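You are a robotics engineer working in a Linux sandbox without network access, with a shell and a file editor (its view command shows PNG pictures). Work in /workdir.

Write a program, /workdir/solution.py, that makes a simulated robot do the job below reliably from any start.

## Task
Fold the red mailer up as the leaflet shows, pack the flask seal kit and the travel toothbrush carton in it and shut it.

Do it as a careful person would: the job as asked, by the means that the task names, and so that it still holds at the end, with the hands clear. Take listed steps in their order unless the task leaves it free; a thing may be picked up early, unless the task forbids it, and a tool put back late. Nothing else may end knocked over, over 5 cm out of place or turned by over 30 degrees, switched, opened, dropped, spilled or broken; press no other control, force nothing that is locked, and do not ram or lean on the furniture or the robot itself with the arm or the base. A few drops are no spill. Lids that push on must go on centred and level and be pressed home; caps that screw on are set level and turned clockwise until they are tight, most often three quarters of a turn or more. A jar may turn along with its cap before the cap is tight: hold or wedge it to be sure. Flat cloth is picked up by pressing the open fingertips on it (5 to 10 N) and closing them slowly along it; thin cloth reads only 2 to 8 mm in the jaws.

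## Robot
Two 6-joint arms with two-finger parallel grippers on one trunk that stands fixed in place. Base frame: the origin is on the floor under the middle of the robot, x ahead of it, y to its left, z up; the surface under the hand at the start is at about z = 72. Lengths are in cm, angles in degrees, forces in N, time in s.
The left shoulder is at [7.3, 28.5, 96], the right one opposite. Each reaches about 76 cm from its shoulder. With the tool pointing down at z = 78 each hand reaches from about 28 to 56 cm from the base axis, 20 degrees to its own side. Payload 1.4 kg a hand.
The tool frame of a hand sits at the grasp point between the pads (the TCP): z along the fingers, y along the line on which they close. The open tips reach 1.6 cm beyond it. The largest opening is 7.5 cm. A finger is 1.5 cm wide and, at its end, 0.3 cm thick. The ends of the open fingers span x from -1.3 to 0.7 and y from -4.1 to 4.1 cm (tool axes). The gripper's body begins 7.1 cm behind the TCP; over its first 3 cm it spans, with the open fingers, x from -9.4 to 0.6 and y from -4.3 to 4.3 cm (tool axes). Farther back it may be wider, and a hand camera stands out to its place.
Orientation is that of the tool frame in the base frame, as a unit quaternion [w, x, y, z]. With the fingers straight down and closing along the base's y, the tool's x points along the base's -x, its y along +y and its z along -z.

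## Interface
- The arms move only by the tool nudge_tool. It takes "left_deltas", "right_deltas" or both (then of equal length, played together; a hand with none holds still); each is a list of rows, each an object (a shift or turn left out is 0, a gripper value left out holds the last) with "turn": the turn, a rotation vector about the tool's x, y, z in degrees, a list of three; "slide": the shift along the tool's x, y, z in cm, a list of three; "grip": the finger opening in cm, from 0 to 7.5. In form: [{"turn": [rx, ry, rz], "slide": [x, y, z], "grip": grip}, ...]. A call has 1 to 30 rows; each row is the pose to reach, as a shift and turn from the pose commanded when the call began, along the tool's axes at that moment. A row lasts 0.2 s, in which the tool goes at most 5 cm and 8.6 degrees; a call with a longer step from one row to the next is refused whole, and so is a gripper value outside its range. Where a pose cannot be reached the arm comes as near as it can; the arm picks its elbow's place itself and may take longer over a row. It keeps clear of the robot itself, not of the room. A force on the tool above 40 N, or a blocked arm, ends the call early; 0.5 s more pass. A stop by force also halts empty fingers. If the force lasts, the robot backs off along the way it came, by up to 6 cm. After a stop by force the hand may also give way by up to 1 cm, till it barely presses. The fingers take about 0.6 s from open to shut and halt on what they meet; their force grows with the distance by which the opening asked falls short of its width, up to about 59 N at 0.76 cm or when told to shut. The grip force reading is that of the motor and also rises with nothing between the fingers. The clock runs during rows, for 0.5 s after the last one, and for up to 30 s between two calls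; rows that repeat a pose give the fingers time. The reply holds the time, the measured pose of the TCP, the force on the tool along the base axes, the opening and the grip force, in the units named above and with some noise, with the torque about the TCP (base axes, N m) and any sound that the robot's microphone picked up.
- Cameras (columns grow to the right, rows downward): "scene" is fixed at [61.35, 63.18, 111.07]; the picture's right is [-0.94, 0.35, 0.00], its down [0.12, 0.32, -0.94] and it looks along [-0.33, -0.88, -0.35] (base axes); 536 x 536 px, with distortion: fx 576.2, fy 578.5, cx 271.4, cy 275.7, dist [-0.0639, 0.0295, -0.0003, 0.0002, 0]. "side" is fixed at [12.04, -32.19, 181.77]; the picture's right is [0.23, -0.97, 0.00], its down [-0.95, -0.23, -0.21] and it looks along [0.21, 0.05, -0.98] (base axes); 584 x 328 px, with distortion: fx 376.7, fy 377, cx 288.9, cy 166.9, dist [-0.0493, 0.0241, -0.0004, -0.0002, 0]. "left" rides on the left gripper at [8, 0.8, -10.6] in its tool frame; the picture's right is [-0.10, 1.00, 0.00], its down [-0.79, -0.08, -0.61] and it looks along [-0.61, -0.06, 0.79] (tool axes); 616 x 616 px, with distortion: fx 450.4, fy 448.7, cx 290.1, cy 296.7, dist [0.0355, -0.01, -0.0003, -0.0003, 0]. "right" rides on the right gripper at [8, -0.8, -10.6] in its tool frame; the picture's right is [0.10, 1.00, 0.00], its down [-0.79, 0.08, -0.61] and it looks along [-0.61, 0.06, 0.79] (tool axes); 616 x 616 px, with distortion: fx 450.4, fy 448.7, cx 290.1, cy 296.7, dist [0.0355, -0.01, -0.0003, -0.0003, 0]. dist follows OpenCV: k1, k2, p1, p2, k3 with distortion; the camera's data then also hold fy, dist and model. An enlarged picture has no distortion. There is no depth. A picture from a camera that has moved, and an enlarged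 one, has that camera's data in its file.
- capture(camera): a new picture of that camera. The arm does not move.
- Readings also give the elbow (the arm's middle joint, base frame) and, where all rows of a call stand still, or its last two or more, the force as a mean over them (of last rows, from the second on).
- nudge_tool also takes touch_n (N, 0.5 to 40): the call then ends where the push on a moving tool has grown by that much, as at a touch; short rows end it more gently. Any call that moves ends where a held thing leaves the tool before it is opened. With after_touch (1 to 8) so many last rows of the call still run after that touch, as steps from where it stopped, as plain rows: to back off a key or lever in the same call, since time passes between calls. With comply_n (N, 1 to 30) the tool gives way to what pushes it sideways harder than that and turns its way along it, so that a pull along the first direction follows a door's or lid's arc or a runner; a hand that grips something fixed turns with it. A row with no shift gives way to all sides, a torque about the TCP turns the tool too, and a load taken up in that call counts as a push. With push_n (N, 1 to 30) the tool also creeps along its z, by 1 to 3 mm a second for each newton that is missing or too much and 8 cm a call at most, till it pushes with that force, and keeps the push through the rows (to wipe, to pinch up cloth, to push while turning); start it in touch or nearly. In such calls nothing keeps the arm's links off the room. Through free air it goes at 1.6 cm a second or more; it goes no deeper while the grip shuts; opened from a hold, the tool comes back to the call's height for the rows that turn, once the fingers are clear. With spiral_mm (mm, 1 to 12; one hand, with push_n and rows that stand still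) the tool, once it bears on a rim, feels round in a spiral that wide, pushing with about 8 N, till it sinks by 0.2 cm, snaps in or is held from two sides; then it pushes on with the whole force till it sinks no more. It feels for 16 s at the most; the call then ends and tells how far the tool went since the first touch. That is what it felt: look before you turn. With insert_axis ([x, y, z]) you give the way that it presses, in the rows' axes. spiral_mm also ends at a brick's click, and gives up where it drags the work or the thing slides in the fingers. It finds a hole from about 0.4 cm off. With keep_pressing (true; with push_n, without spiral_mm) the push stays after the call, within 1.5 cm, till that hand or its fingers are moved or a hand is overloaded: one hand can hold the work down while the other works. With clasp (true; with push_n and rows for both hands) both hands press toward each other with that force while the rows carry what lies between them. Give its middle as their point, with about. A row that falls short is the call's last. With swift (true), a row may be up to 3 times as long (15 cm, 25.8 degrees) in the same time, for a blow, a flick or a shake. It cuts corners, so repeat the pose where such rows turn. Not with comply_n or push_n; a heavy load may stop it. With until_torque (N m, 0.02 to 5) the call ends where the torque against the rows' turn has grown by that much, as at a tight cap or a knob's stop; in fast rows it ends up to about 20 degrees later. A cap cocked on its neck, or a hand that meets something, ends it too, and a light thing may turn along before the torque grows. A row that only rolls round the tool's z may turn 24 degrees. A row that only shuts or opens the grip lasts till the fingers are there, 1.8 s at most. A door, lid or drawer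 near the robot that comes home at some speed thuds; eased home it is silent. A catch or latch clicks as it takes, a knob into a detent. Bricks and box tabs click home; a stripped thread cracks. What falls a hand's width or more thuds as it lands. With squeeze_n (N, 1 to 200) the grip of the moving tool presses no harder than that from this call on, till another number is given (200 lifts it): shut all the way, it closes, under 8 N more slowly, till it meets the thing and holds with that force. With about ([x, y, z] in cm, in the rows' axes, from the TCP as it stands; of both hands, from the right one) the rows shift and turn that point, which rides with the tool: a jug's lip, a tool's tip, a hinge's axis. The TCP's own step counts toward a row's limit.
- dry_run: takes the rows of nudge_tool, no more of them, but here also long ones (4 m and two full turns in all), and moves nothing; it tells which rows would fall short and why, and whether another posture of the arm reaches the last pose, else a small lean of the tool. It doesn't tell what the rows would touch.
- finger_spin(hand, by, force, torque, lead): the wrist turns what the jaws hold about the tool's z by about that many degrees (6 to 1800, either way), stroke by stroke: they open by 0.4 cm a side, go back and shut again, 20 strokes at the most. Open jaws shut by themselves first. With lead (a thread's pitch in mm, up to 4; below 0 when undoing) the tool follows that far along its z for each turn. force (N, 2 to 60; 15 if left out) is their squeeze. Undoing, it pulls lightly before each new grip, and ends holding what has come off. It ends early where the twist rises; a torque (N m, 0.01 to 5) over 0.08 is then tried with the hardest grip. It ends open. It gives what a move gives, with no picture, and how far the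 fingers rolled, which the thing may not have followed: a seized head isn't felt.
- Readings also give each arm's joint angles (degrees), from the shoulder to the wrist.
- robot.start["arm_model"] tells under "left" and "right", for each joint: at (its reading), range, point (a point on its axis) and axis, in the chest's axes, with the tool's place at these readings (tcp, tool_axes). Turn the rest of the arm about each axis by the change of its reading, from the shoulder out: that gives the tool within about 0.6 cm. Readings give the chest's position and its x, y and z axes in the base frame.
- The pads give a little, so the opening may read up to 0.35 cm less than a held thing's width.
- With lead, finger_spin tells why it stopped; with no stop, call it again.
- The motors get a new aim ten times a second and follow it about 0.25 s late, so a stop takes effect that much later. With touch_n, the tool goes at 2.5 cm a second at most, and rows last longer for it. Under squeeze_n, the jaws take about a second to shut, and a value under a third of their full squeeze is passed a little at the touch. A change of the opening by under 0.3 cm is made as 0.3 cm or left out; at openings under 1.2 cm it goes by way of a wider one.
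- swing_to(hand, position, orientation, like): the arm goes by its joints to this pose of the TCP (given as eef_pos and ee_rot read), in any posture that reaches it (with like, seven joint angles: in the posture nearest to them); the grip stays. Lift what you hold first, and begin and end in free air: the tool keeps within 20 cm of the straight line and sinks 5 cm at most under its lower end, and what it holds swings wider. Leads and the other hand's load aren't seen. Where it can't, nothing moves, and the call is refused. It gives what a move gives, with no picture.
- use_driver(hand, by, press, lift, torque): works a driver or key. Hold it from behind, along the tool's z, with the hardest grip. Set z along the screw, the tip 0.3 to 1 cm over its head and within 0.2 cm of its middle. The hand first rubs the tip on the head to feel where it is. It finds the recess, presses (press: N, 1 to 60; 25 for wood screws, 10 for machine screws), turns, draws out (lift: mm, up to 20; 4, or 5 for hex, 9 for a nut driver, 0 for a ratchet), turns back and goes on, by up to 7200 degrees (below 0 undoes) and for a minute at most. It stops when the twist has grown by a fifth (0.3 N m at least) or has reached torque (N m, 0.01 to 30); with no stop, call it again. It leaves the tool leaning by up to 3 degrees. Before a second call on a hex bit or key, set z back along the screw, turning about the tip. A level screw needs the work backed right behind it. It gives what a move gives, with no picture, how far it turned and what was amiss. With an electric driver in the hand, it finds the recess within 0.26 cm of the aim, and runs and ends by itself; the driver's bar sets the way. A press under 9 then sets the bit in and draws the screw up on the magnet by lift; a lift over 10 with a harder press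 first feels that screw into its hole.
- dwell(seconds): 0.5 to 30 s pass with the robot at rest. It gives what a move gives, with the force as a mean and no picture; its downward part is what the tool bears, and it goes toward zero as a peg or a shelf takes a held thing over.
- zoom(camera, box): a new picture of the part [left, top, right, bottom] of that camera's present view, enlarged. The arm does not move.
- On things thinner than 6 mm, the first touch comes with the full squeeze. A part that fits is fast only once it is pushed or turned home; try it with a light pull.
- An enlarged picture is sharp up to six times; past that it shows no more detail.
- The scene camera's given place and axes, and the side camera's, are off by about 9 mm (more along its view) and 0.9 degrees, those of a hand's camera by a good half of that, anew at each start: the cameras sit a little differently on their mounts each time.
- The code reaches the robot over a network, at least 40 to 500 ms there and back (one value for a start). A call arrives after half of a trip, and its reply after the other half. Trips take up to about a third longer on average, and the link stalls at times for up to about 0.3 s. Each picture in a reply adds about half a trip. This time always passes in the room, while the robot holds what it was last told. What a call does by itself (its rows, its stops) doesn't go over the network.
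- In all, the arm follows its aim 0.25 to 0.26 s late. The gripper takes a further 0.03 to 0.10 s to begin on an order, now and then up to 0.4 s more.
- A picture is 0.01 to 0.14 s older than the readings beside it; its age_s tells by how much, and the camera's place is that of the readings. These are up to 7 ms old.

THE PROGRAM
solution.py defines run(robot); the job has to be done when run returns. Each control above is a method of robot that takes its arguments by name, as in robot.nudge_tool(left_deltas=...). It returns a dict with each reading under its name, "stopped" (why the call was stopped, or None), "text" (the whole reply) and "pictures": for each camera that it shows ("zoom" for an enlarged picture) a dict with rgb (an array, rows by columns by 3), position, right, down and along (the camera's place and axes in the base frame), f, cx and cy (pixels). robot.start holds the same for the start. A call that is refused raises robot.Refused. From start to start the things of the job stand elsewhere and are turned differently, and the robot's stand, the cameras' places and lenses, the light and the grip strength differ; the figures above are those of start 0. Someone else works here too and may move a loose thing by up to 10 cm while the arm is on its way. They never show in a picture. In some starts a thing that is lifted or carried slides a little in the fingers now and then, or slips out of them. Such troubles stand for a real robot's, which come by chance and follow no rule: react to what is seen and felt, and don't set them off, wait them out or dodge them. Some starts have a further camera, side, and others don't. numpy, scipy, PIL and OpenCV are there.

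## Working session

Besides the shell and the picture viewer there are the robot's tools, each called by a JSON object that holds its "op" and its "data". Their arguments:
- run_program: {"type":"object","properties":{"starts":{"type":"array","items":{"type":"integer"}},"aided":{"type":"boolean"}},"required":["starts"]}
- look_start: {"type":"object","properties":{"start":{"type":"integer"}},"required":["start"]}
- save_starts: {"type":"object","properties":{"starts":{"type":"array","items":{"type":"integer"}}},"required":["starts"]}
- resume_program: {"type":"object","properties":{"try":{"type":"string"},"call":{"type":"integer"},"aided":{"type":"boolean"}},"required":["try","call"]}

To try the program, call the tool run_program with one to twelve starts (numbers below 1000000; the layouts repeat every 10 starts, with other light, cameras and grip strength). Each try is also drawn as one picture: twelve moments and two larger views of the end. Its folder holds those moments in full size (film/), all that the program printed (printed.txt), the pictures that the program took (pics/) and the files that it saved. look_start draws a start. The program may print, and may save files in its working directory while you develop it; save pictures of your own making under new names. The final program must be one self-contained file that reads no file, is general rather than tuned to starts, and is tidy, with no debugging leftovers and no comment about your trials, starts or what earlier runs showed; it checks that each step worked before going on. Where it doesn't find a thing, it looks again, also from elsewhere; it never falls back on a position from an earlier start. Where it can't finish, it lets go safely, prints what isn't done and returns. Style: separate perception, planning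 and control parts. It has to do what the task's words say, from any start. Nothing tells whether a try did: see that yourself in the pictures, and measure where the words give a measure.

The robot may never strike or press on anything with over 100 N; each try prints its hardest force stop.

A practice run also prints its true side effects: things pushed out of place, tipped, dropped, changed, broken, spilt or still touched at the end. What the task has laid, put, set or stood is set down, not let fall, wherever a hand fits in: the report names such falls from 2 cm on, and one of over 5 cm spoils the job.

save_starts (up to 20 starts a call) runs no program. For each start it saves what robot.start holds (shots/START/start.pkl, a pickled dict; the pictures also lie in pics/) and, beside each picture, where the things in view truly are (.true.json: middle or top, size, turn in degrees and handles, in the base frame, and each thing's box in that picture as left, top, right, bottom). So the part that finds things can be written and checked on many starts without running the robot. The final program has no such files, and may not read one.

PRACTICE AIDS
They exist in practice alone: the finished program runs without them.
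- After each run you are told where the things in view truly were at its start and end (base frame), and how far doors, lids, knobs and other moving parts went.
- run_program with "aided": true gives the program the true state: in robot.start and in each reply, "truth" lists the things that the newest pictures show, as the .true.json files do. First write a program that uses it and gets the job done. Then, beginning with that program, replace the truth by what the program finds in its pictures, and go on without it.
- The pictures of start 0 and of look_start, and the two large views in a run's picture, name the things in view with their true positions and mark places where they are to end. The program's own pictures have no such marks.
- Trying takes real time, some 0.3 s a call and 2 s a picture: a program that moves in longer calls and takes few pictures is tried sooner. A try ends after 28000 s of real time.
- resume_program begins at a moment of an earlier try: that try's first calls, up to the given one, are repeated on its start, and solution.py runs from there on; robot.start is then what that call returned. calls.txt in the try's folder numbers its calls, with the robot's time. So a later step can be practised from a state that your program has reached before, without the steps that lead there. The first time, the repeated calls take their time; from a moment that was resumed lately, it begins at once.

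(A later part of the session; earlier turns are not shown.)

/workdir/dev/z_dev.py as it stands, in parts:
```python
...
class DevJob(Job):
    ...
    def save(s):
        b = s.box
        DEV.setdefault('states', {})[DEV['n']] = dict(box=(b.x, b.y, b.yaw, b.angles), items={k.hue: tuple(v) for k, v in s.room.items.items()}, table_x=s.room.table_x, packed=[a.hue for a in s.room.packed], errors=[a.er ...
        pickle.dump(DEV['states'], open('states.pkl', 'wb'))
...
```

```bash
cd /workdir; ls src; grep -n "^def \|^class \|    def " solution.py | sed -n 1,260p; grep -n "open(\|np.load\|pickle\|imread\|truth" solution.py
```

```text
a_geom.py
b_robot.py
c_box.py
d_see.py
e_plan.py
f_rig.py
g_moves.py
h_look.py
i_skills.py
j_job.py
22:class Trouble(Exception):
30:def sind(deg):
34:def cosd(deg):
38:def bearing(x, y):
42:def wrap(deg):
46:def unit(v):
51:def rot(axis, deg):
58:def rotvec(R):
62:def from_rotvec(v):
66:def pose(R=np.eye(3), p=(0, 0, 0)):
73:def inv(T):
78:def apply(T, P):
85:def turn_about(point, axis, deg):
91:def shifted(T, d):
95:def on_table(x, y, yaw):
99:def blend(A, B, s, point=(0, 0, 0)):
105:def gap(A, B):
111:def nearest_rotation(M):
116:def hand(lean_x, lean_y, camera):
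121:def placed(R, point, target):
136:class Kinematics:
139:    def __init__(self, model, chest):
154:    def chain(self, q):
165:    def solve(self, T):
185:    def margin(self, q):
191:    def gravity(self, q):
202:class Errors:
208:    def __init__(self, kin, values=None):
217:    def true_joints(self, q):
220:    def true_pose(self, q):
223:    def readings(self, T):
229:def _finger_balls():
240:def _palm_balls():
255:def finger_centres(opening):
260:def resting(R, opening, point, target):
267:def camera_pose(picture):
272:class Arm:
275:    def __init__(self, name, start):
285:    def read(self, reply):
292:    def forget_aim(self):
297:    def recalibrate(self, errors):
301:    def miss(self):
305:    def camera(self, T):
308:    def margin(self, T):
311:    def own_gap(self, T):
317:    def order(self, T, push):
327:    def balls(self, T, opening):
348:def _mirror(points):
352:def _panels():
384:def _carried(crease):
392:def panel_frames(angles):
400:def _hull(outline):
411:class Mailer:
414:    def __init__(self, x, y, yaw, angles=None):
419:    def bent(self, **angles):
422:    def at(self, x, y, yaw):
425:    def frames(self):
428:    def gaps(self, points):
449:def sample(image, pixels):
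457:def grown(mask, radius):
461:def closed(mask, radius):
465:def opened(mask, radius):
469:class Picture:
475:    def __init__(self, data, arms, camera):
488:    def locate(self):
492:    def _behind(self, arms):
504:    def _sort(self, rgb):
522:    def depth(self, points):
525:    def scale(self, point):
529:    def project(self, points):
538:    def on_level(self, pixels, z):
545:    def paint(self, polygons):
552:def best_overlap(points, views, middle, reach, steps):
565:def _rim(name, step=0.4):
577:def _speckle(outline, step=2.0):
590:def facing(box, picture):
597:def silhouette(box, picture):
601:def search_mailer(box, pictures, reach, steps):
609:def misfit(box, picture):
618:def in_view(box, points, eye):
629:def edge_on(box, names, eyes):
638:def _probe(picture, frames, lift):
647:def _nearest_peaks(picture, points, pixels, normals, keep, reach, response):
654:    def read(image, across, along=0):
668:def match_edges(box, picture, reach):
673:    def red_ends(read):
678:    def pale_line(read):
700:def judge(box, pictures):
717:def fit_mailer(expected, pictures, spreads, shake=(0.06, 0.12), reaches=(24, 16, 10, 6, 4, 3)):
759:def variants(box, name):
771:def track_mailer(expected, pictures, doubts):
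776:    def better(best, start):
792:def search_item(article, picture, level=TABLE_Z):
823:def outline_of(item, picture):
829:def tinted(article, picture, item):
834:def tinted_area(article, picture, item):
838:def place_inside(article, picture, box, height):
855:def lies_as_seen(article, item, picture):
861:def table_edge(pictures):
879:def sight_blank(picture, box, rough):
894:def calibrate(arms, sightings, box):
898:    def unpack(x):
902:    def misses(x):
927:def box_gap(points, item):
938:class Room:
944:    def __init__(self):
950:    def floor(self, article):
954:    def without(self, article):
959:    def gaps(self, points):
967:    def clearance(self, arm, T, opening, other=None, skip=()):
979:def gap_to_leaflet(arm, T):
983:def arms_gap(centres, others):
993:def plan_transit(room, arm, other, goal, opening, berth=2.0):
1002:    def length(a, b):
1005:    def line(a, b, step):
1008:    def free(a, b):
1014:    def search():
1045:def within_a_row(last, T):
1051:class Rig:
1056:    def __init__(self, robot, room):
1063:    def other(self, arm):
1066:    def on_side(self, side):
1069:    def call(self, control, **arguments):
1080:    def wait(self, seconds):
1083:    def picture(self, camera):
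1086:    def _rows(self, paths, speed, turn):
1105:    def _send(self, rows, options):
1127:    def play(self, paths, speed=12.0, turn=30.0, hold=0, slips=2, **options):
1149:    def move(self, arm, *steps, **options):
1152:    def relax(self, arm):
1156:    def pinch(self, arm, squeeze):
1165:    def release(self, arm, opening):
1169:    def settle(self, arm, T, tolerance=0.1, tries=3):
1181:    def track(self, arm, steps, lead=(0, 0, 0), limit=2.5, tolerance=0.3, **options):
1194:    def _anchor(self, arm):
1203:    def go(self, arm, goal, grip=None, speed=18.0, hold=0):
1220:    def park(self, arm):
1230:def gazing(arm, R, target, distance):
1235:def plan_view(room, arm, other, target, distance, source):
1255:def plan_sightings(room, arm, other, count, seed):
1290:class Flank:
1293:    def __init__(self, box, side):
1298:    def vector(self, u, v, w):
1301:    def point(self, u, v, w):
1304:    def axes(self, lean_u, lean_v, camera):
1307:    def tip(self, posture, place, point=TIP):
1310:    def rest(self, posture, place, opening=0.0, point=TIP):
1314:def pad_point(R, opening, outward):
1319:def easy_axes(arm, point):
1329:def _nook_pairs():
1345:def clear_of(nook, box, T, out, up):
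1350:def plan_drag(room, arms, goal):
1382:def item_grasps(item):
1388:def is_aside(item, box):
1395:def parking_places(room, item):
1405:def plan_carry(room, arms, item, goals):
1419:class Crease:
1422:    def __init__(self, flank, place, out, camera, tilt=0.0):
1426:    def radial(self, angle):
1429:    def point(self, angle, radius, behind=0.0):
1432:    def polar(self, point):
1436:    def tip(self, lean, out, up):
1439:    def rest(self, lean, out, up, opening=0.0):
1444:    def pad(self, opening):
1447:    def behind(self, lean, angle, radius, offset=0.5):
1452:def against(box, panel, spot, R, opening=0.0, point=TIP):
1463:def pushing(box, panel, spot, R, force=0.0, off=0.0, opening=0.0, point=TIP):
1469:def between(x, table):
1474:def face_grasp(box, panel, spot, lean, camera):
1481:def wall_grasp(room, u, lean, camera):
1486:def astride(box, R, opening, u):
1497:def plan_turn(room, arms, goal):
1526:class Lookout:
1533:    def __init__(self, rig):
1537:    def view(self, arm, target, distance, source):
1542:    def view_spot(self, x, y, distance):
1550:    def find_blank(self, pictures):
1559:    def survey(self):
1586:    def _calibrate(self, pictures):
1599:    def _candidates(article, pictures):
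1602:    def _home_in(self, article, spot):
1614:    def item(self, article):
1616:        def leads():
1629:    def still_there(self, arm, article):
1633:    def inside(self, article):
1639:    def mailer(self, *arms, **doubts):
1659:def hold_down(rig, arm, flank, posture, place, rise=0.0):
1673:def let_go(rig, arm, way=0.5):
1679:def grip_card(rig, arm, T, squeeze):
1689:def release_card(rig, arm):
1694:def back_off(rig):
1708:def hover(rig, arm, item, grasp):
1715:def pick_up(rig, arm, item, grasp, lead):
1727:def set_down(rig, arm, T, height):
1740:def pry(rig, arm, crease, lever, top):
1745:    def at(angle, radius):
1758:def scoop(rig, arm, crease, lever, height):
1766:def sweep(rig, arm, crease, radius, leans, start, end, force=4.5):
1774:def spring_back(rig, arm, crease, radius, leans, top):
1780:def crease_wall(rig, arm, crease, radius, leans, start):
1788:def fold_in(rig, arm, flank, at, start, top, force):
1826:class Job:
1829:    def __init__(self, robot):
1835:    def box(self):
1838:    def expect(self, **angles):
1841:    def look(self, **doubts):
1851:    def until(self, done, action, tries=3, **doubts):
1866:    def steps(self):
1874:    def _carry(self, article, goals, height):
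1895:    def _put_aside(self, article, _):
1899:    def make_room(self):
1905:    def _at(self, station):
1909:    def _drag(self, station, _):
1913:        def outside(arm, box, T, out, up):
1938:    def _turn(self, station, _):
1949:    def bring_to(self, station):
1952:    def lay_sideways(self):
1961:    def _loosen(self, attempt):
1979:    def _raise_back(self, _):
1995:    def _raise_front(self, _):
2005:    def raise_walls(self):
2006:        def bent(name):
2016:    def _fold_ear(self, side, wall, attempt):
2025:        def at(angle, force, off):
2035:    def fold_ears(self):
2045:    def _hold_front(self, holder):
2053:    def _right_back_wall(self, arm):
2057:        def at(angle, force=0.0, off=0.0):
2067:    def _rolling(self, side, angle, force=1.0, off=0.0):
2078:    def _raising(self, side, angle, force=1.0, off=0.0):
2086:    def _lift_side(self, side, holding):
2103:    def _roll_over(self, side):
2110:        def over(u, height, opening, force):
2135:    def _press_home(self, side, along, force):
2143:    def _is_rolled(self, side):
2146:    def _roll_side(self, side, attempt):
2170:    def roll_sides(self):
2179:    def _put_in(self, article, yaws, _):
2184:    def pack(self):
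2191:    def _is_centred(self):
2195:    def _recentre(self, _):
2201:        def at(share, up):
2219:    def _fold_wing(self, side, attempt):
2226:        def at(angle, force, off):
2234:    def _bend_flap(self, _):
2243:        def at(flap, lid, force):
2255:    def bend_lid(self):
2264:    def _over_lid(self, pitch):
2269:    def _leaning(self, lid, flap, force):
2276:    def _riding(self, lid, flap, opening, force, shove=0.0):
2282:    def _pressing(self, lid, pitch=3, opening=6.8, force=4.0, off=0.0):
2288:    def _lean_lid(self, worker):
2298:    def _tuck_in(self, worker, lead):
2307:    def _close(self, attempt):
2333:    def shut(self):
2343:def run(robot):
```

```bash
cd /workdir; sed -n 1595,1655p solution.py; sed -n 1705,1740p solution.py; sed -n 1835,1903p solution.py; sed -n 2176,2192p solution.py; ls runs/104_start77/pics | grep png | tr '\n' ' '; echo; ls runs/104_start78/pics | grep png | tr '\n' ' '
```

```text
                arm.recalibrate(errors[arm])
        return all(sum(s.arm is arm and miss < 3 for s, miss in zip(sightings, misses)) >= 9 for arm in arms)

    @staticmethod
    def _candidates(article, pictures):
        return sorted((found for p in pictures for found in search_item(article, p)), key=lambda found: -found[0])

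    def _home_in(self, article, spot):
        """Follow what shows of an article near a spot until the camera is right over it."""
        for _ in range(3):
            found = self._candidates(article, [self.view_spot(*spot, 27)])
            if not found:
                break
            score, item = found[0]
            if score > 0.7 and np.linalg.norm(item.pose[:2, 3] - spot) < 5:
                return item
            spot = item.pose[:2, 3]
        raise Trouble('the %s is not there' % article.name)

    def item(self, article):
        """Look closely at where an article lies on the table; search for it if it is no longer there."""
        def leads():
            if article in self.room.items:
                yield self.room.items[article].pose[:2, 3]
            for _, item in self._candidates(article, [self.rig.picture(name) for name in self.fixed])[:3]:
                yield item.pose[:2, 3]
            yield from self.SEARCH_SPOTS

        for spot in leads():
            with suppress(Trouble):
                self.room.items[article] = self._home_in(article, spot)
                return self.room.items[article]
        raise Trouble('the %s is nowhere to be seen on the table' % article.name)

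    def still_there(self, arm, article):
        """Whether the article is still under the hand that hovers over it."""
        return lies_as_seen(article, self.room.items[article], self.rig.picture(arm.name))

    def inside(self, article):
        """Where the article lies in the open mailer; None if it is not there."""
        box = self.room.mailer
        picture = self.view(self.rig.left, apply(box.pose, (0, 0, 2)), 31, box.pose[:3, :3] @ (0, -0.3, 1))
        return place_inside(article, picture, box, self.room.floor(article) + article.size[2])

    def mailer(self, *arms, **doubts):
        """Look at the mailer with the hands that are free: both, unless they are named."""
        arms, expected = arms or self.rig.arms, self.room.mailer
        target = apply(expected.pose, (0, 2, 2))
        choices = [[unit(source) * (1, arm.side, 1) for arm in arms]
                   for source in (self.LOW_SOURCES if expected.angles['lid'] > 30 else self.SOURCES)]
        fits = []
        for sources in sorted(choices, key=lambda choice: edge_on(expected, doubts, target + 37 * np.array(choice))):
            pictures = [self.view(arm, target, 37, source) for arm, source in zip(arms, sources)]
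            fits.append(track_mailer(expected, pictures, doubts))
            box, verdict = min(fits, key=lambda fit: (not fit[1].sound, -fit[1].share))
            if verdict.share > 0.5:
                self.room.mailer = box
            if verdict.sound:
                break
        if verdict.share < 0.56:
            raise Trouble('the mailer does not look as it should')
                rig.move(arm, shifted(arm.pose, 1.5 * UP - 6 * arm.pose[:3, 2]), hold=2, speed=6)


def hover(rig, arm, item, grasp):
    """Bring the open fingers over an item; returns how far the aim has to lead them."""
    T, arm.point = item.pose @ grasp, TIP
    rig.go(arm, shifted(T, (item.size[2] + 2.2) * UP), min(FULL_OPEN, item.size[1] + 3))
    return rig.settle(arm, shifted(T, (item.size[2] + 0.5) * UP), 0.2, 2)


def pick_up(rig, arm, item, grasp, lead):
    """Take the item under the fingers and lift it; returns the hand's pose in the item's frame."""
    rig.move(arm, shifted(item.pose @ grasp, lead), hold=1, speed=6)
    rig.pinch(arm, 12)
    if abs(arm.opening - item.size[1]) > 0.6:
        raise Trouble('the fingers have not closed across the article')
    held = inv(item.pose) @ arm.pose
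    arm.load = apply(inv(held), np.outer(np.linspace(-1, 1, 5), (item.size[0] / 2 - 1.2, 0, 0)))
    rig.move(arm, shifted(arm.aim, 2.5 * UP), speed=8)
    return held


def set_down(rig, arm, T, height):
    """Come down on the pose T from that height and let go; tells whether the fingers still had their load."""
    rig.go(arm, shifted(T, (height + 1.5) * UP), speed=12)
    lead = rig.settle(arm, shifted(T, height * UP), 0.2, 2)
    kept = arm.opening > 1
    if kept:
        rig.move(arm, shifted(T, lead - 0.1 * UP), hold=1, speed=5)
    rig.release(arm, arm.opening + 1.2)
    arm.load = NO_LOAD
    rig.move(arm, shifted(T, (height + 3) * UP))
    return kept


def pry(rig, arm, crease, lever, top):
    def box(self):
        return self.room.mailer

    def expect(self, **angles):
        self.room.mailer = self.box.bent(**angles)

    def look(self, **doubts):
        """Look the mailer over; if that fails, once more, with the hands setting out from their parking places."""
        try:
            self.eyes.mailer(**doubts)
        except Trouble:
            back_off(self.rig)
            for arm in self.rig.arms:
                self.rig.park(arm)
            self.eyes.mailer(**doubts)

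    def until(self, done, action, tries=3, **doubts):
        """Do something, then look, until it is done; `doubts` name the creases that it may leave anywhere."""
        reason = 'it would not stay'
        for attempt in range(tries):
            if done():
                return
            try:
                action(attempt)
            except Trouble as trouble:
                reason = str(trouble)
                back_off(self.rig)
            self.look(**doubts)
        if not done():
            raise Trouble(reason)

    def steps(self):
        return [('finding the things', self.eyes.survey), ('making room', self.make_room),
                ('raising the front and back walls', self.raise_walls), ('folding the ears in', self.fold_ears),
                ('rolling the side walls over', self.roll_sides), ('packing', self.pack),
                ('bending the wings and the tuck flap', self.bend_lid), ('shutting the lid', self.shut)]

    # --- carrying the two articles ---

    def _carry(self, article, goals, height):
        """Take an article to one of its goals, coming down on it from that height."""
        rig, room = self.rig, self.room
        item = room.items[article]
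        arm, grasp, goal = plan_carry(room.without(article), rig.arms, item, goals)
        rig.park(rig.other(arm))
        lead = hover(rig, arm, item, grasp)
        if not self.eyes.still_there(arm, article):
            rig.move(arm, shifted(arm.aim, 3 * UP))
            raise Trouble('the %s has been moved' % article.name)
        held = pick_up(rig, arm, item, grasp, lead)
        del room.items[article]
        try:
            kept = set_down(rig, arm, goal @ held, height)
        except Trouble:
            set_down(rig, arm, item.pose @ held, 0.7)
            raise
        if not kept:
            raise Trouble('the %s has slipped out of the fingers' % article.name)
        return Item(goal, item.size)

    def _put_aside(self, article, _):
        places = parking_places(self.room.without(article), self.room.items[article])
        self.room.items[article] = self._carry(article, places, 0.7)

    def make_room(self):
        for article in (KIT, CARTON):
            self.until(lambda: is_aside(self.eyes.item(article), self.box), partial(self._put_aside, article), 5)

    # --- moving the mailer ---

    # --- packing ---

    def _put_in(self, article, yaws, _):
        item, floor = self.eyes.item(article), self.room.floor(article)
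        self._carry(article, [self.box.pose @ pose(rot(UP, yaw), (0, v, floor + item.size[2] / 2))
                              for v in (0.1, -0.4) for yaw in yaws], 7.3 - floor)

    def pack(self):
        for article, yaws in ((KIT, (90, -90)), (CARTON, (0, 180))):
            self.bring_to(FACING)
            self.until(lambda: article not in self.room.items and self.eyes.inside(article) is not None,
                       partial(self._put_in, article, yaws), 6)
            self.room.packed.append(article)

    def _is_centred(self):
        place = self.eyes.inside(CARTON)
000_left.png 000_right.png 000_scene.png 000_side.png 007_left.png 009_left.png 012_left.png 014_left.png 018_left.png 021_left.png 023_left.png 026_left.png 030_left.png 032_left.png 036_left.png 042_right.png 045_right.png 047_right.png 050_right.png 053_right.png 056_right.png 059_right.png 061_right.png 064_right.png 068_right.png 071_right.png 075_left.png 078_left.png 094_left.png 096_right.png 099_left.png 101_right.png 107_right.png 121_left.png 124_right.png 126_right.png 139_left.png 141_right.png 153_left.png 155_right.png 185_left.png 187_right.png 196_right.png 211_left.png 213_right.png 222_left.png 235_left.png 238_right.png 252_left.png 254_right.png 262_right.png 273_left.png 275_right.png 283_right.png 295_left.png 297_right.png 305_left.png 316_left.png 318_right.png 326_left.png 337_left.png 340_right.png 359_left.png 396_left.png 403_left.png 406_right.png 432_left.png 443_left.png 445_right.png 463_right.png 495_right.png 506_left.png 508_right.png 510_left.png 517_left.png 531_left.png 533_right.png 535_left.png 537_right.png 542_right.png 558_left.png 560_right.png 562_left.png 581_left.png 583_right.png 601_left.png 603_right.png 628_left.png 630_right.png 633_left.png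 635_right.png 649_left.png 651_right.png 653_left.png 655_left.png 671_left.png 673_right.png 676_left.png 713_right.png 721_left.png 723_right.png 
000_left.png 000_right.png 000_scene.png 000_side.png 007_left.png 010_left.png 013_left.png 016_left.png 019_left.png 022_left.png 025_left.png 027_left.png 031_left.png 034_left.png 036_left.png 040_right.png 043_right.png 045_right.png 049_right.png 052_right.png 054_right.png 058_right.png 062_right.png 064_right.png 067_right.png 069_right.png 072_left.png 079_left.png 096_left.png 098_right.png 101_left.png 103_right.png 108_right.png 123_left.png 125_right.png 127_right.png 141_left.png 143_right.png 172_left.png 175_right.png 183_right.png 197_left.png 199_right.png 209_left.png 222_left.png 225_right.png 240_left.png 242_right.png 249_right.png 260_left.png 263_right.png 271_right.png 283_left.png 285_right.png 293_left.png 305_left.png 307_right.png 314_left.png 325_left.png 328_right.png 347_left.png 369_left.png 378_left.png 380_right.png 399_right.png 416_right.png 427_left.png 429_right.png 431_left.png 435_left.png 450_left.png 452_right.png 454_left.png 456_right.png 462_right.png 478_left.png 480_right.png 482_left.png 501_left.png 504_right.png 524_left.png 526_right.png 549_left.png 551_right.png 567_left.png 569_right.png 572_left.png 609_right.png 616_left.png 618_right.png 
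```

View /workdir/runs/104_start77/film.png

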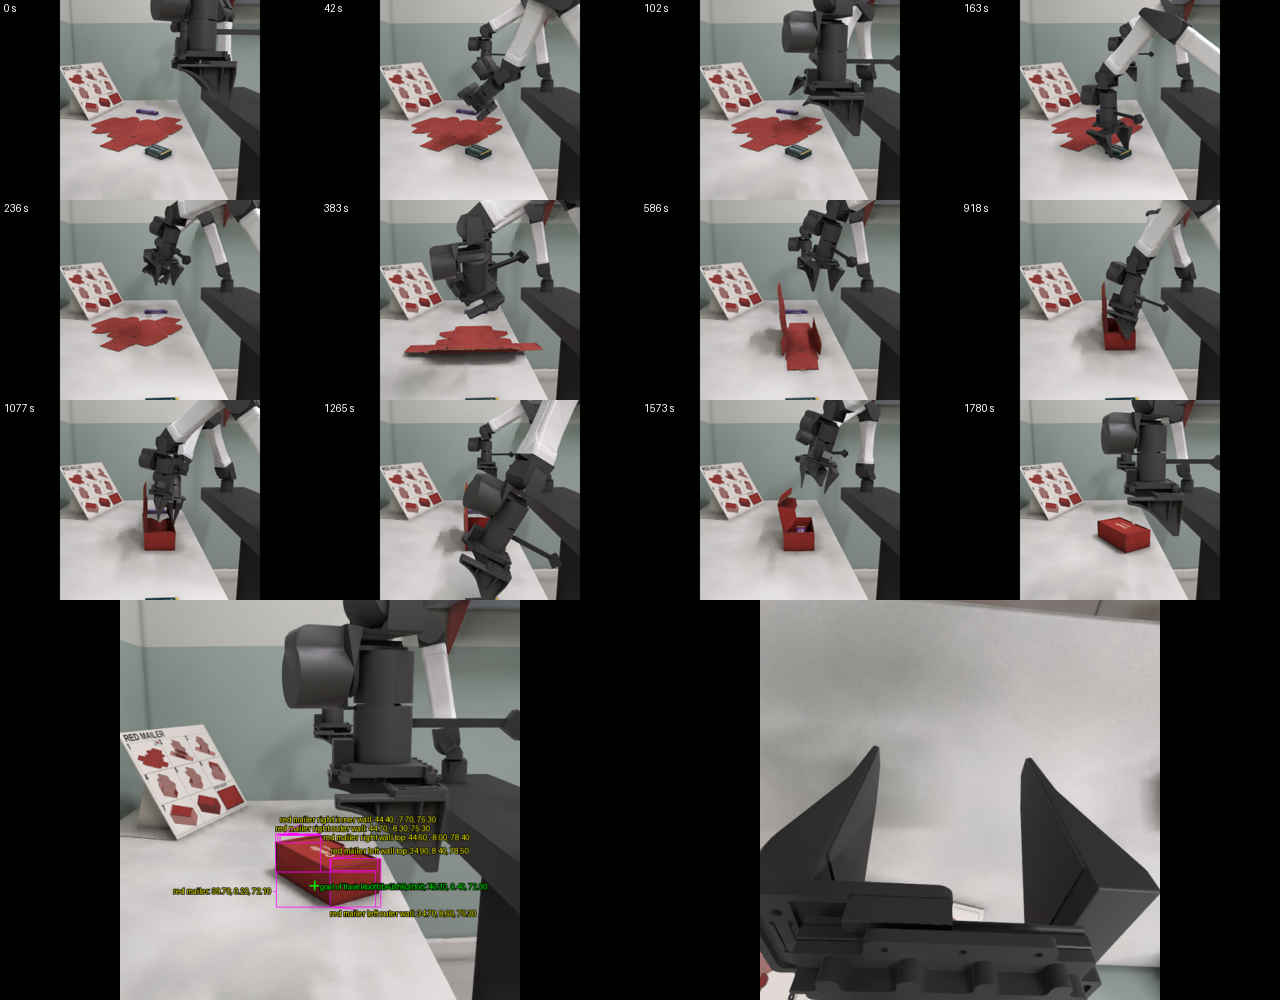

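```bash
cd /workdir; sed -n 2190,2200p solution.py; sed -n 2253,2353p solution.py; grep -n "FACING\b.*=\|^SIDEWAYS\|^[A-Z_, ]* = .*on_table" solution.py | head
python3 - <<'E'
import glob,os
from PIL import Image, ImageDraw
for s in range(70,80):
    fs=sorted(glob.glob(f'runs/104_start{s}/pics/*.png'))
    seq=''.join({'left':'L','right':'R','scene':'s','side':'d'}[os.path.basename(f)[4:-4]] for f in fs)
    print(s,len(fs),seq[26:])
def sheet(s,lo,out,n=10,w=190):
    fs=sorted(glob.glob(f'runs/104_start{s}/pics/*.png'))[lo:]
    im=Image.new('RGB',(n*w,((len(fs)+n-1)//n)*w))
    d=ImageDraw.Draw(im)
    for i,f in enumerate(fs):
        im.paste(Image.open(f).convert('RGB').resize((w,w)),((i%n)*w,(i//n)*w))
        d.text(((i%n)*w+3,(i//n)*w+3),os.path.basename(f)[:-4],fill=(255,255,0))
    im.save(out)
sheet(77,-40,'/tmp/s77.png')
E
```

```text
    def _is_centred(self):
        place = self.eyes.inside(CARTON)
        return place is None or abs(place[0]) < 1.3

    def _recentre(self, _):
        """Take the carton back to the middle: at a side wall it would be in the way of a wing."""
        rig, arm, place = self.rig, self.rig.left, self.eyes.inside(CARTON)
        if place is None:
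            raise Trouble('the carton does not show in the mailer')

        release_card(rig, holder)

    def bend_lid(self):
        for side, wing in ((1, 'wingR'), (-1, 'wingL')):
            self.bring_to(FACING)
            self.until(lambda: self.box.angles[wing] > 80, partial(self._fold_wing, side), lid=3, **{wing: 10})
        self.bring_to(FACING)
        self.until(lambda: self.box.angles['flap'] > 48, self._bend_flap, lid=8, flap=12)

    # --- leaflet 7: lid ---

    def _over_lid(self, pitch):
        """The left hand's axes for work on the lid, with the wrist leant toward the mailer's front by that angle."""
        flank = Flank(self.box, -1)
        return rot(flank.vector(-1, 0, 0), pitch) @ flank.axes(27, 0, 0)

    def _leaning(self, lid, flap, force):
        """The step in which the nearer finger bears on the flap, and the farther one stays clear of the lid."""
        R, opening = self._over_lid(-8), 3.8
        T = against(self.box.bent(flap=flap, lid=lid), 'flap', (1.2, 23.4), R, opening,
                    pad_point(R, opening, -self.box.pose[:3, 1]))
        return Step(T, opening, -force * UP)

    def _riding(self, lid, flap, opening, force, shove=0.0):
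        """The step in which the fingertips bear on the lid and on its flap, either side of their crease."""
        R = self._over_lid(lid + flap / 2 - 90)
        return Step(astride(self.box.bent(flap=flap, lid=lid), R, opening, 1.2), opening,
                    self.box.pose[:3, :3] @ (0, shove, -force))

    def _pressing(self, lid, pitch=3, opening=6.8, force=4.0, off=0.0):
        """The step in which the farther finger presses on the lid."""
        R = self._over_lid(pitch)
        T = against(self.box.bent(lid=lid), 'lid', (1.2, 17), R, opening, pad_point(R, opening, self.box.pose[:3, 1]))
        return Step(shifted(T, off * UP), opening, -force * UP)

    def _lean_lid(self, worker):
        """Lead the lid forward by its flap until the wings have entered; pressed from above, the mailer stays put."""
        rig, lid, flap = self.rig, self.box.angles['lid'], self.box.angles['flap']
        first = self._leaning(lid, flap, 0)
        rig.go(worker, shifted(first.pose, 3 * UP), first.grip)
        rig.settle(worker, shifted(first.pose, 0.6 * UP), 0.15, 1)
        self.expect(lid=max(lid, 44))
        way = [self._leaning(angle, flap + give, 3) for angle, give in FLAP_GIVE.items() if angle > lid + 5]
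        return rig.track(worker, way, limit=1.2, speed=5)

    def _tuck_in(self, worker, lead):
        """Pinch the flap against the lid, and lower the two until the flap's edge is inside."""
        rig, lid, flap = self.rig, self.box.angles['lid'], self.box.angles['flap']
        way = [(lid, flap, 5.2, 3), (lid, flap + 2, min(7.4, 8.7 * cosd(flap / 2 + 1)), 3)]
        way += [(a, b, 8.7 * cosd(b / 2), *push) for a, b, *push in TUCK]
        lead = rig.track(worker, [self._riding(*point) for point in way], lead, 1.2, speed=5)
        self.expect(lid=70, flap=107)
        rig.track(worker, [self._pressing(69, 22, 5.0), self._pressing(72, 12, 5.6)], 0.7 * lead, 1.2, speed=4)

    def _close(self, attempt):
        """The lid is pressed home only with its flap inside: once pressed, it stays too low for another tuck."""
        rig, worker, holder = self.rig, self.rig.left, self.rig.right
        rig.park(holder)
        worker.point = TIP
        if self.box.angles['lid'] < 60:
            lead = self._lean_lid(worker)
            hold_down(rig, holder, Flank(self.box, 1), (27, -13, -100), (9.55, 1.2, 6.5))
            if holder.miss() > 1.5:
                raise Trouble('the fingers have slipped off the side wall')
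            self._tuck_in(worker, lead)
            let_go(rig, holder, 6)
            with suppress(Trouble):
                self.eyes.mailer(holder, lid=5, flap=12)
        else:
            rig.go(worker, self._pressing(self.box.angles['lid'], off=2).pose, 6.8)
        if self.box.angles['lid'] + self.box.angles['flap'] > 160:
            rig.move(worker, self._pressing(max(78, self.box.angles['lid'])), self._pressing(90, force=6),
                     self._pressing(90, force=12 + 4 * attempt), speed=4, hold=2)
            rig.wait(5)
        rig.move(worker, Step(worker.aim, None, (0, 0, 0)), shifted(worker.aim, 11 * UP))
        self.expect(lid=50, flap=58)
        rig.park(holder)
        rig.park(worker)
        self.expect(lid=91, flap=88, wingL=89, wingR=89)

    def shut(self):
        self.bring_to(SLANTED)
        with suppress(Trouble):
            self.until(self._is_centred, self._recentre, 2)
        self.bring_to(SLANTED)
        self.until(lambda: self.box.angles['lid'] > 85, self._close, 4, lid=15, flap=6)
        for arm in self.rig.arms:
            self.rig.park(arm)


def run(robot):
    job = Job(robot)
    steps = job.steps()
    for i, (_, step) in enumerate(steps):
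        try:
            step()
        except Exception as trouble:
            back_off(job.rig)
            print('Stopped: %s. Not done: %s.' % (trouble, ', '.join(name for name, _ in steps[i:])))
            return
    print('The mailer is folded, packed and shut.')
1805:SIDEWAYS = Station((43, 9, 178), (2.0, 3.0, 5.0))
1806:FACING = Station((41, 0, -90), (1.2, 2.5, 4.0))
70 92 LLLRLRRLRRLRLRLRRLRLLRLRRLRRLRLLRLLRLLLRRRLRLLLRLRRLRLLRLRLRLRLRLR
71 90 LLLRLRLRLRRLRLLRLRRLRRLRLLRLLRLLLRRRLRLLLRLRRLRLLRLRLRLRLLLRLRLR
72 96 dsLLLLLRLRRLRRLRLRLRRLRLLRLRRLRRLRLLRLLRLLLRRRLRLLLRLRRLRLLRLRLRLRLRLR
73 97 LLLRLRRLRRLRLRLRRLRLLRLRRLRRLRLLRLLRLLLRRRLRLLLRLLLLRLRRLRLLRLRLRLRLRLR
74 92 LLLRLRRLRRLRLRLRRLRLLRLRRLRRLRLLRLLRLLLRRRLRLLLRLRRLRLLRLRLRLRLRLR
75 90 LLLRLRRLRRLRLRRLRLLRLRRLRRLRLLRLLRLLLRRRLRLLLRLRRLRLLRLRLRLRLRLR
76 90 LLLRLRRLRRLRLRRLRLLRLRRLRRLRLLRLLRLLLRRRLRLLLRLRRLRLLRLRLRLRLRLR
77 101 LLLRLRRLRRLRLRLRRLRLLRLRRLRRLRLLRLLRLLLRLLRRRLRLLLRLRRLRLLRLRLRLRLRLLLRLRLR
78 90 LLLRLRRLRRLRLRRLRLLRLRRLRRLRLLRLLRLLLRRRLRLLLRLRRLRLLRLRLRLRLRLR
79 97 LLLRLRRLRRLRLRRLRLLRLRRLRRLRLLRLLRLLLRRRLRLLLRLdsLLLRLRRLRLLRLRLRLRLRLR
```

View /tmp/s77.png

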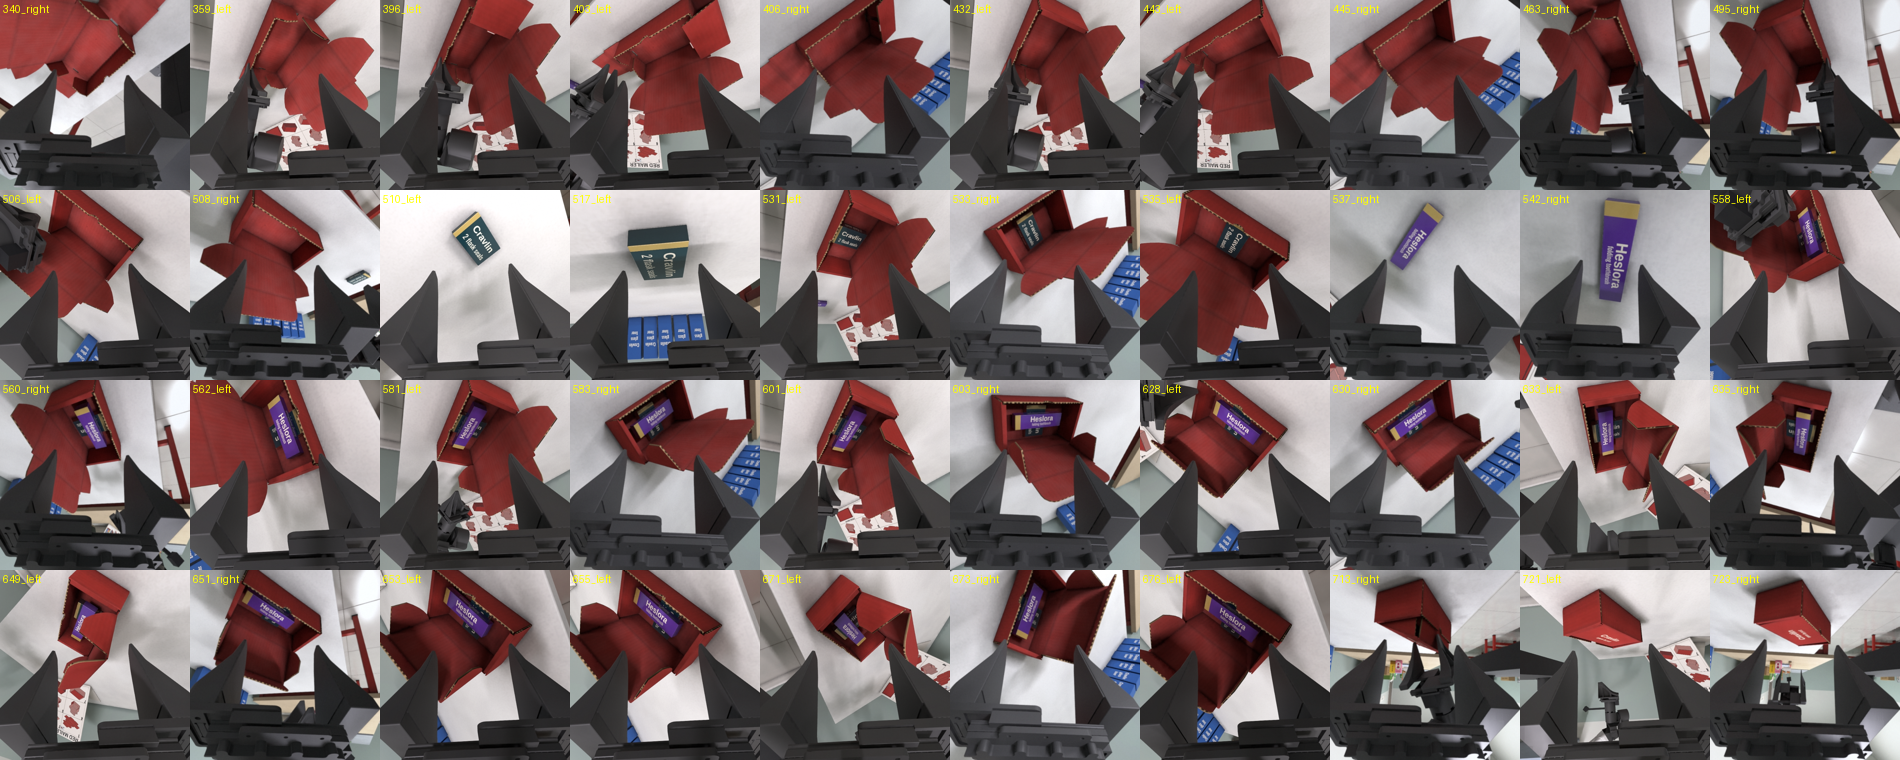

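```bash
cd /workdir; python3 - <<'E'
import glob,os
from PIL import Image, ImageDraw
def row(s,lo,n): return [(s,f) for f in sorted(glob.glob(f'runs/104_start{s}/pics/*.png'))[lo:lo+n]]
def sheet(items,out,n=8,w=240):
    im=Image.new('RGB',(n*w,((len(items)+n-1)//n)*w))
    d=ImageDraw.Draw(im)
    for i,(s,f) in enumerate(items):
        im.paste(Image.open(f).convert('RGB').resize((w,w)),((i%n)*w,(i//n)*w))
        d.text(((i%n)*w+3,(i//n)*w+3),f'{s} '+os.path.basename(f)[:-4],fill=(255,255,0))
    im.save(out)
sheet(row(73,26+43,16)+row(79,26+42,16),'/tmp/a.png')
sheet(row(72,25,16)+row(71,-16,16),'/tmp/b.png')
# last view into the open box of each run
items=[]
for s in range(70,80):
    fs=sorted(glob.glob(f'runs/104_start{s}/pics/*.png'))
    items.append((s,fs[-4]))
sheet(items,'/tmp/c.png',5,360)
E
```

```text
(no output)
```

View /tmp/a.png

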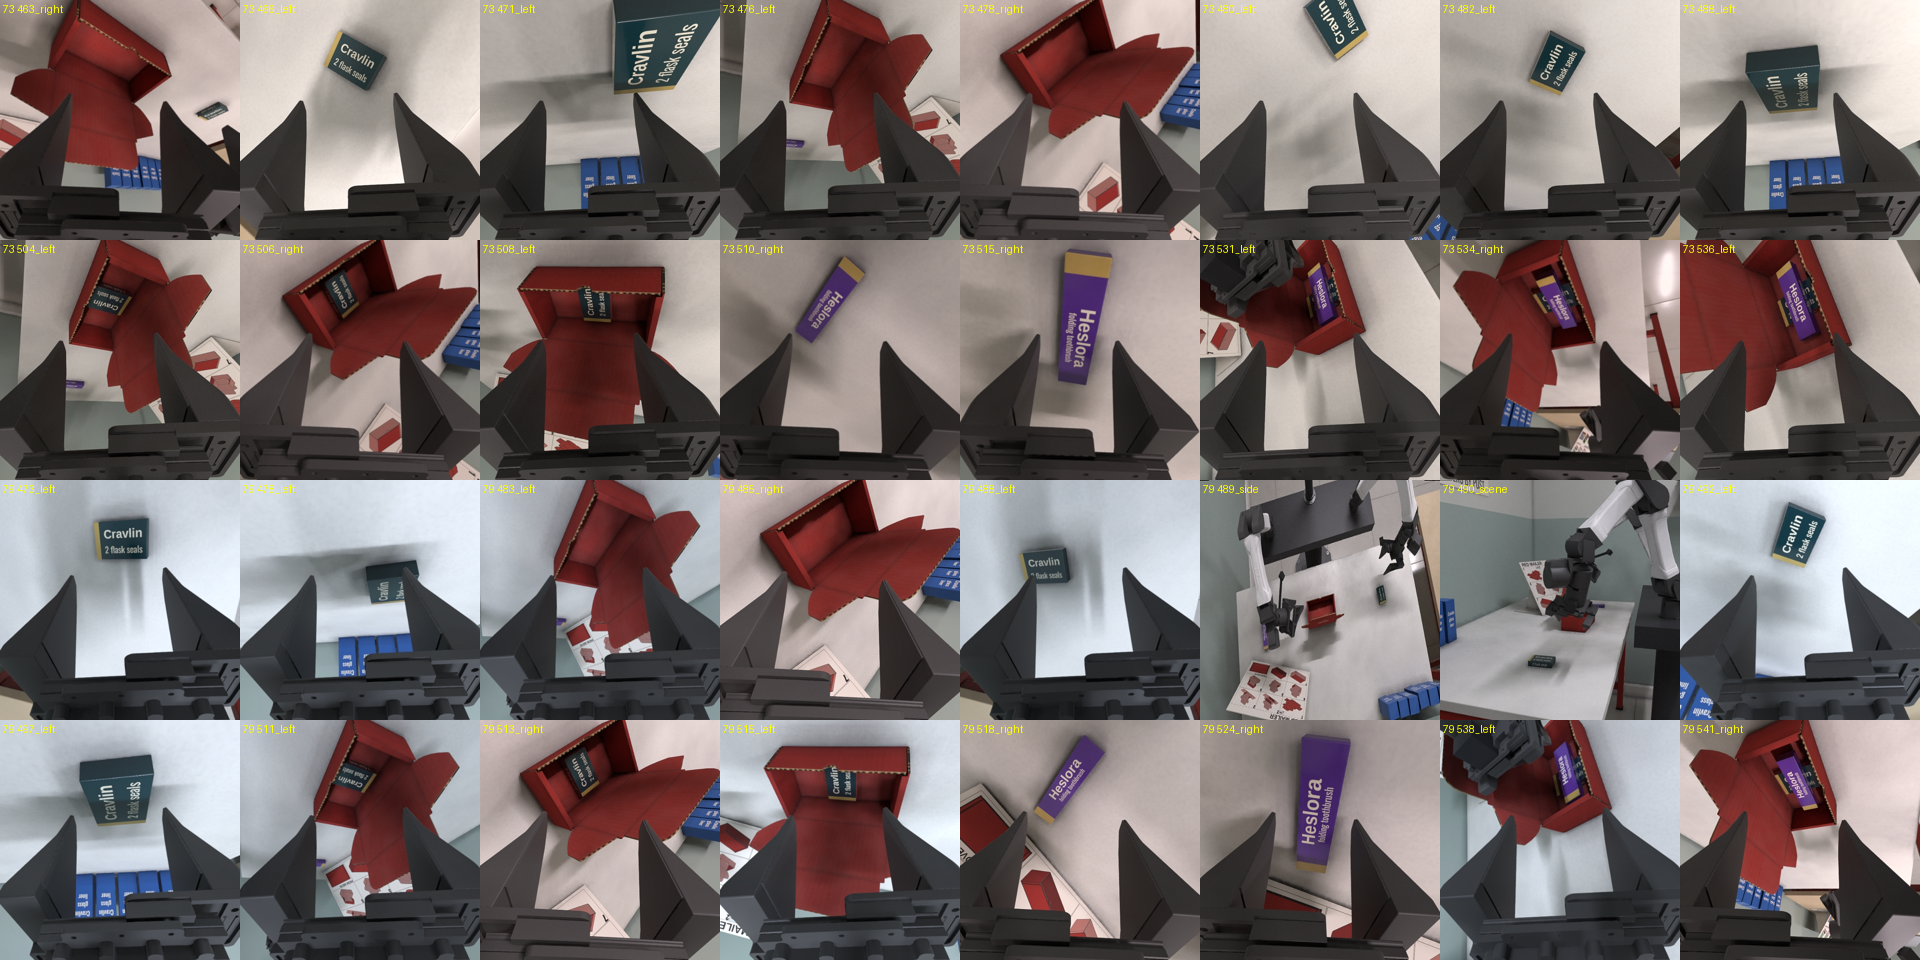

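View /tmp/b.png

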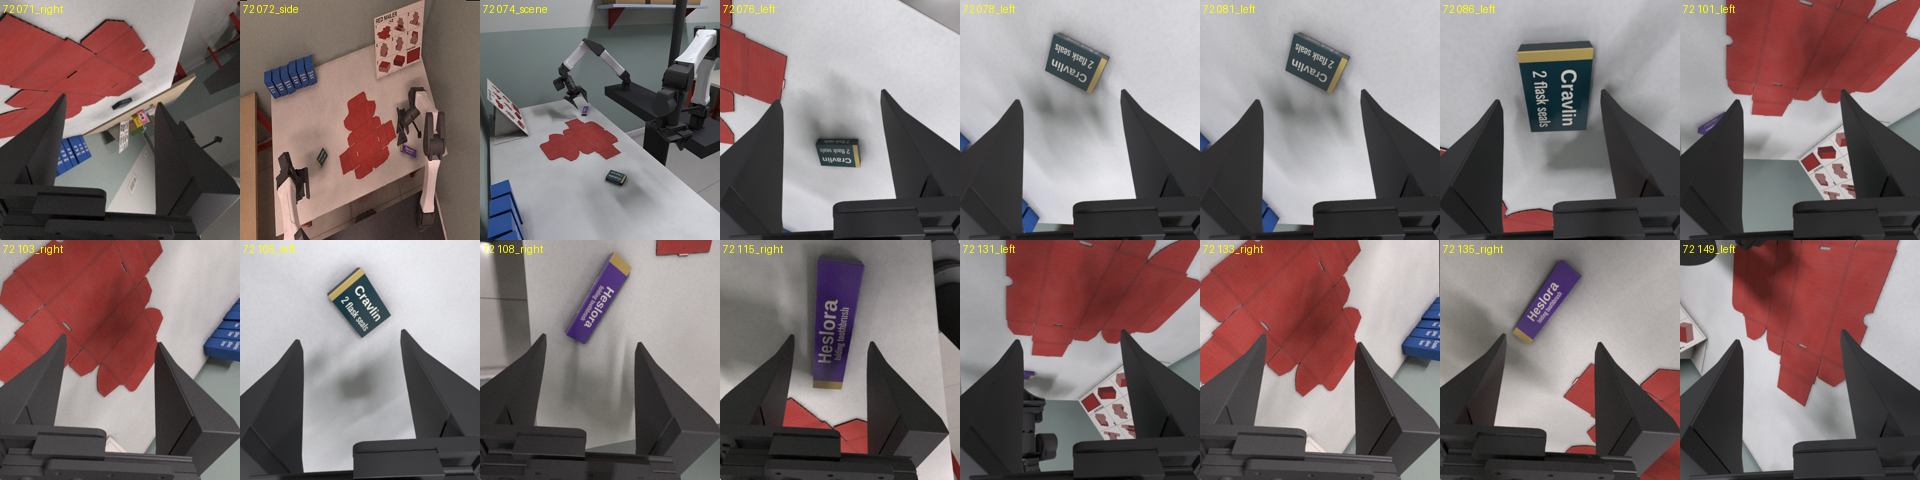

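View /tmp/c.png

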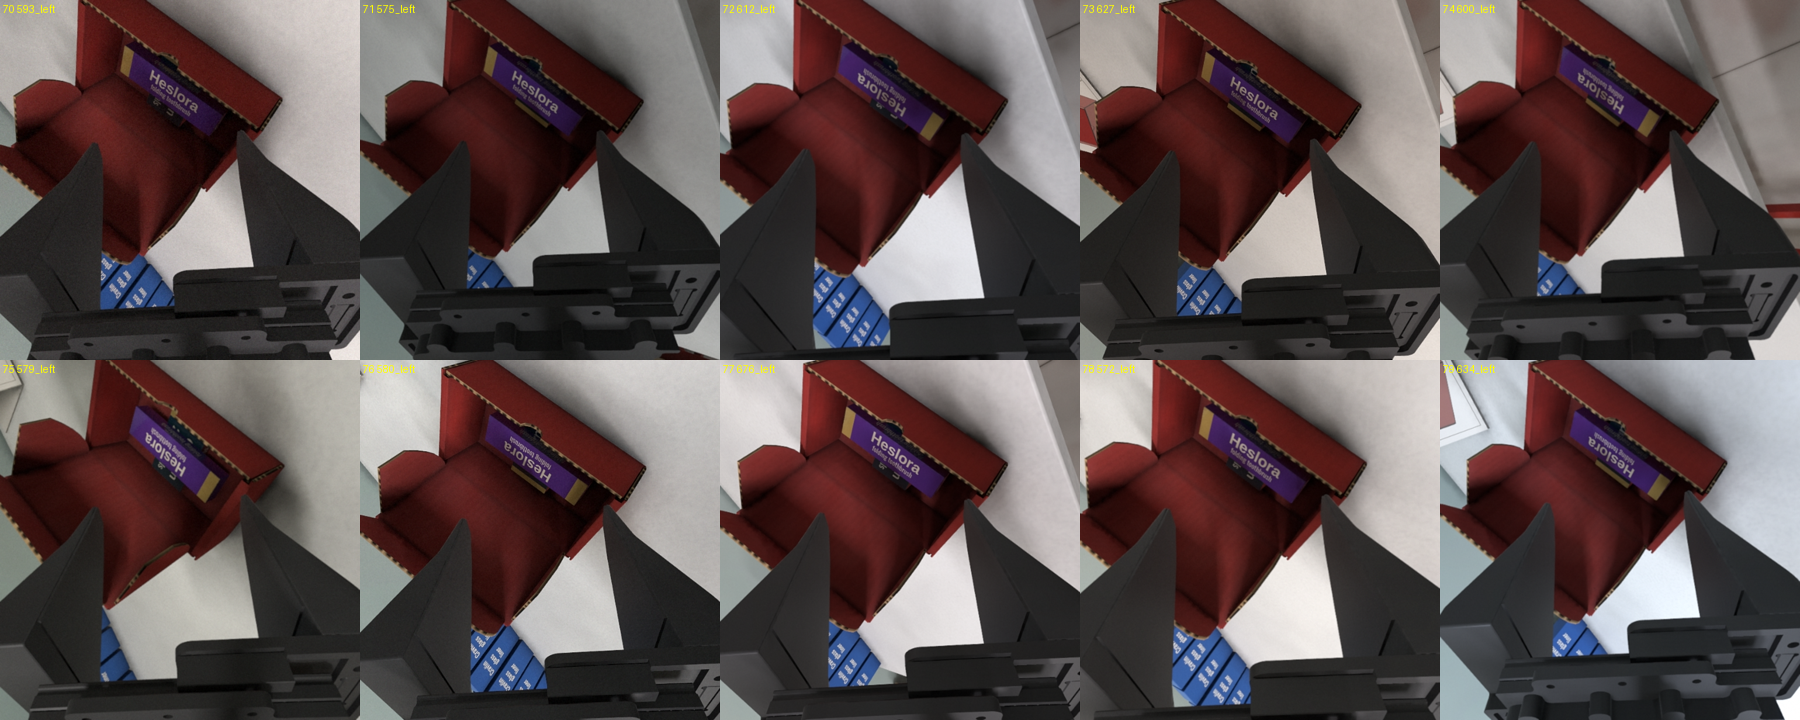

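```bash
cd /workdir; python3 - <<'E'
import glob,os
from PIL import Image, ImageDraw
fs=sorted(glob.glob('runs/104_start71/pics/*.png'))[-16:]
n,w=8,240
im=Image.new('RGB',(n*w,2*w)); d=ImageDraw.Draw(im)
for i,f in enumerate(fs):
    im.paste(Image.open(f).convert('RGB').resize((w,w)),((i%n)*w,(i//n)*w))
    d.text(((i%n)*w+3,(i//n)*w+3),os.path.basename(f)[:-4],fill=(255,255,0))
im.save('/tmp/d.png')
E
for s in 70 71 72 73 74 75 76 77 78 79; do cmp solution.py runs/104_start$s/solution.py && tail -1 runs/104_start$s/calls.txt; done
```

```text
576 1595.8 s nudge_tool
563 1533.3 s nudge_tool
600 1708.5 s nudge_tool
614 1778.1 s nudge_tool
590 1729.7 s nudge_tool
571 1598.1 s nudge_tool
569 1740.6 s nudge_tool
665 1780.4 s nudge_tool
561 1654.7 s nudge_tool
616 1823.0 s nudge_tool
```

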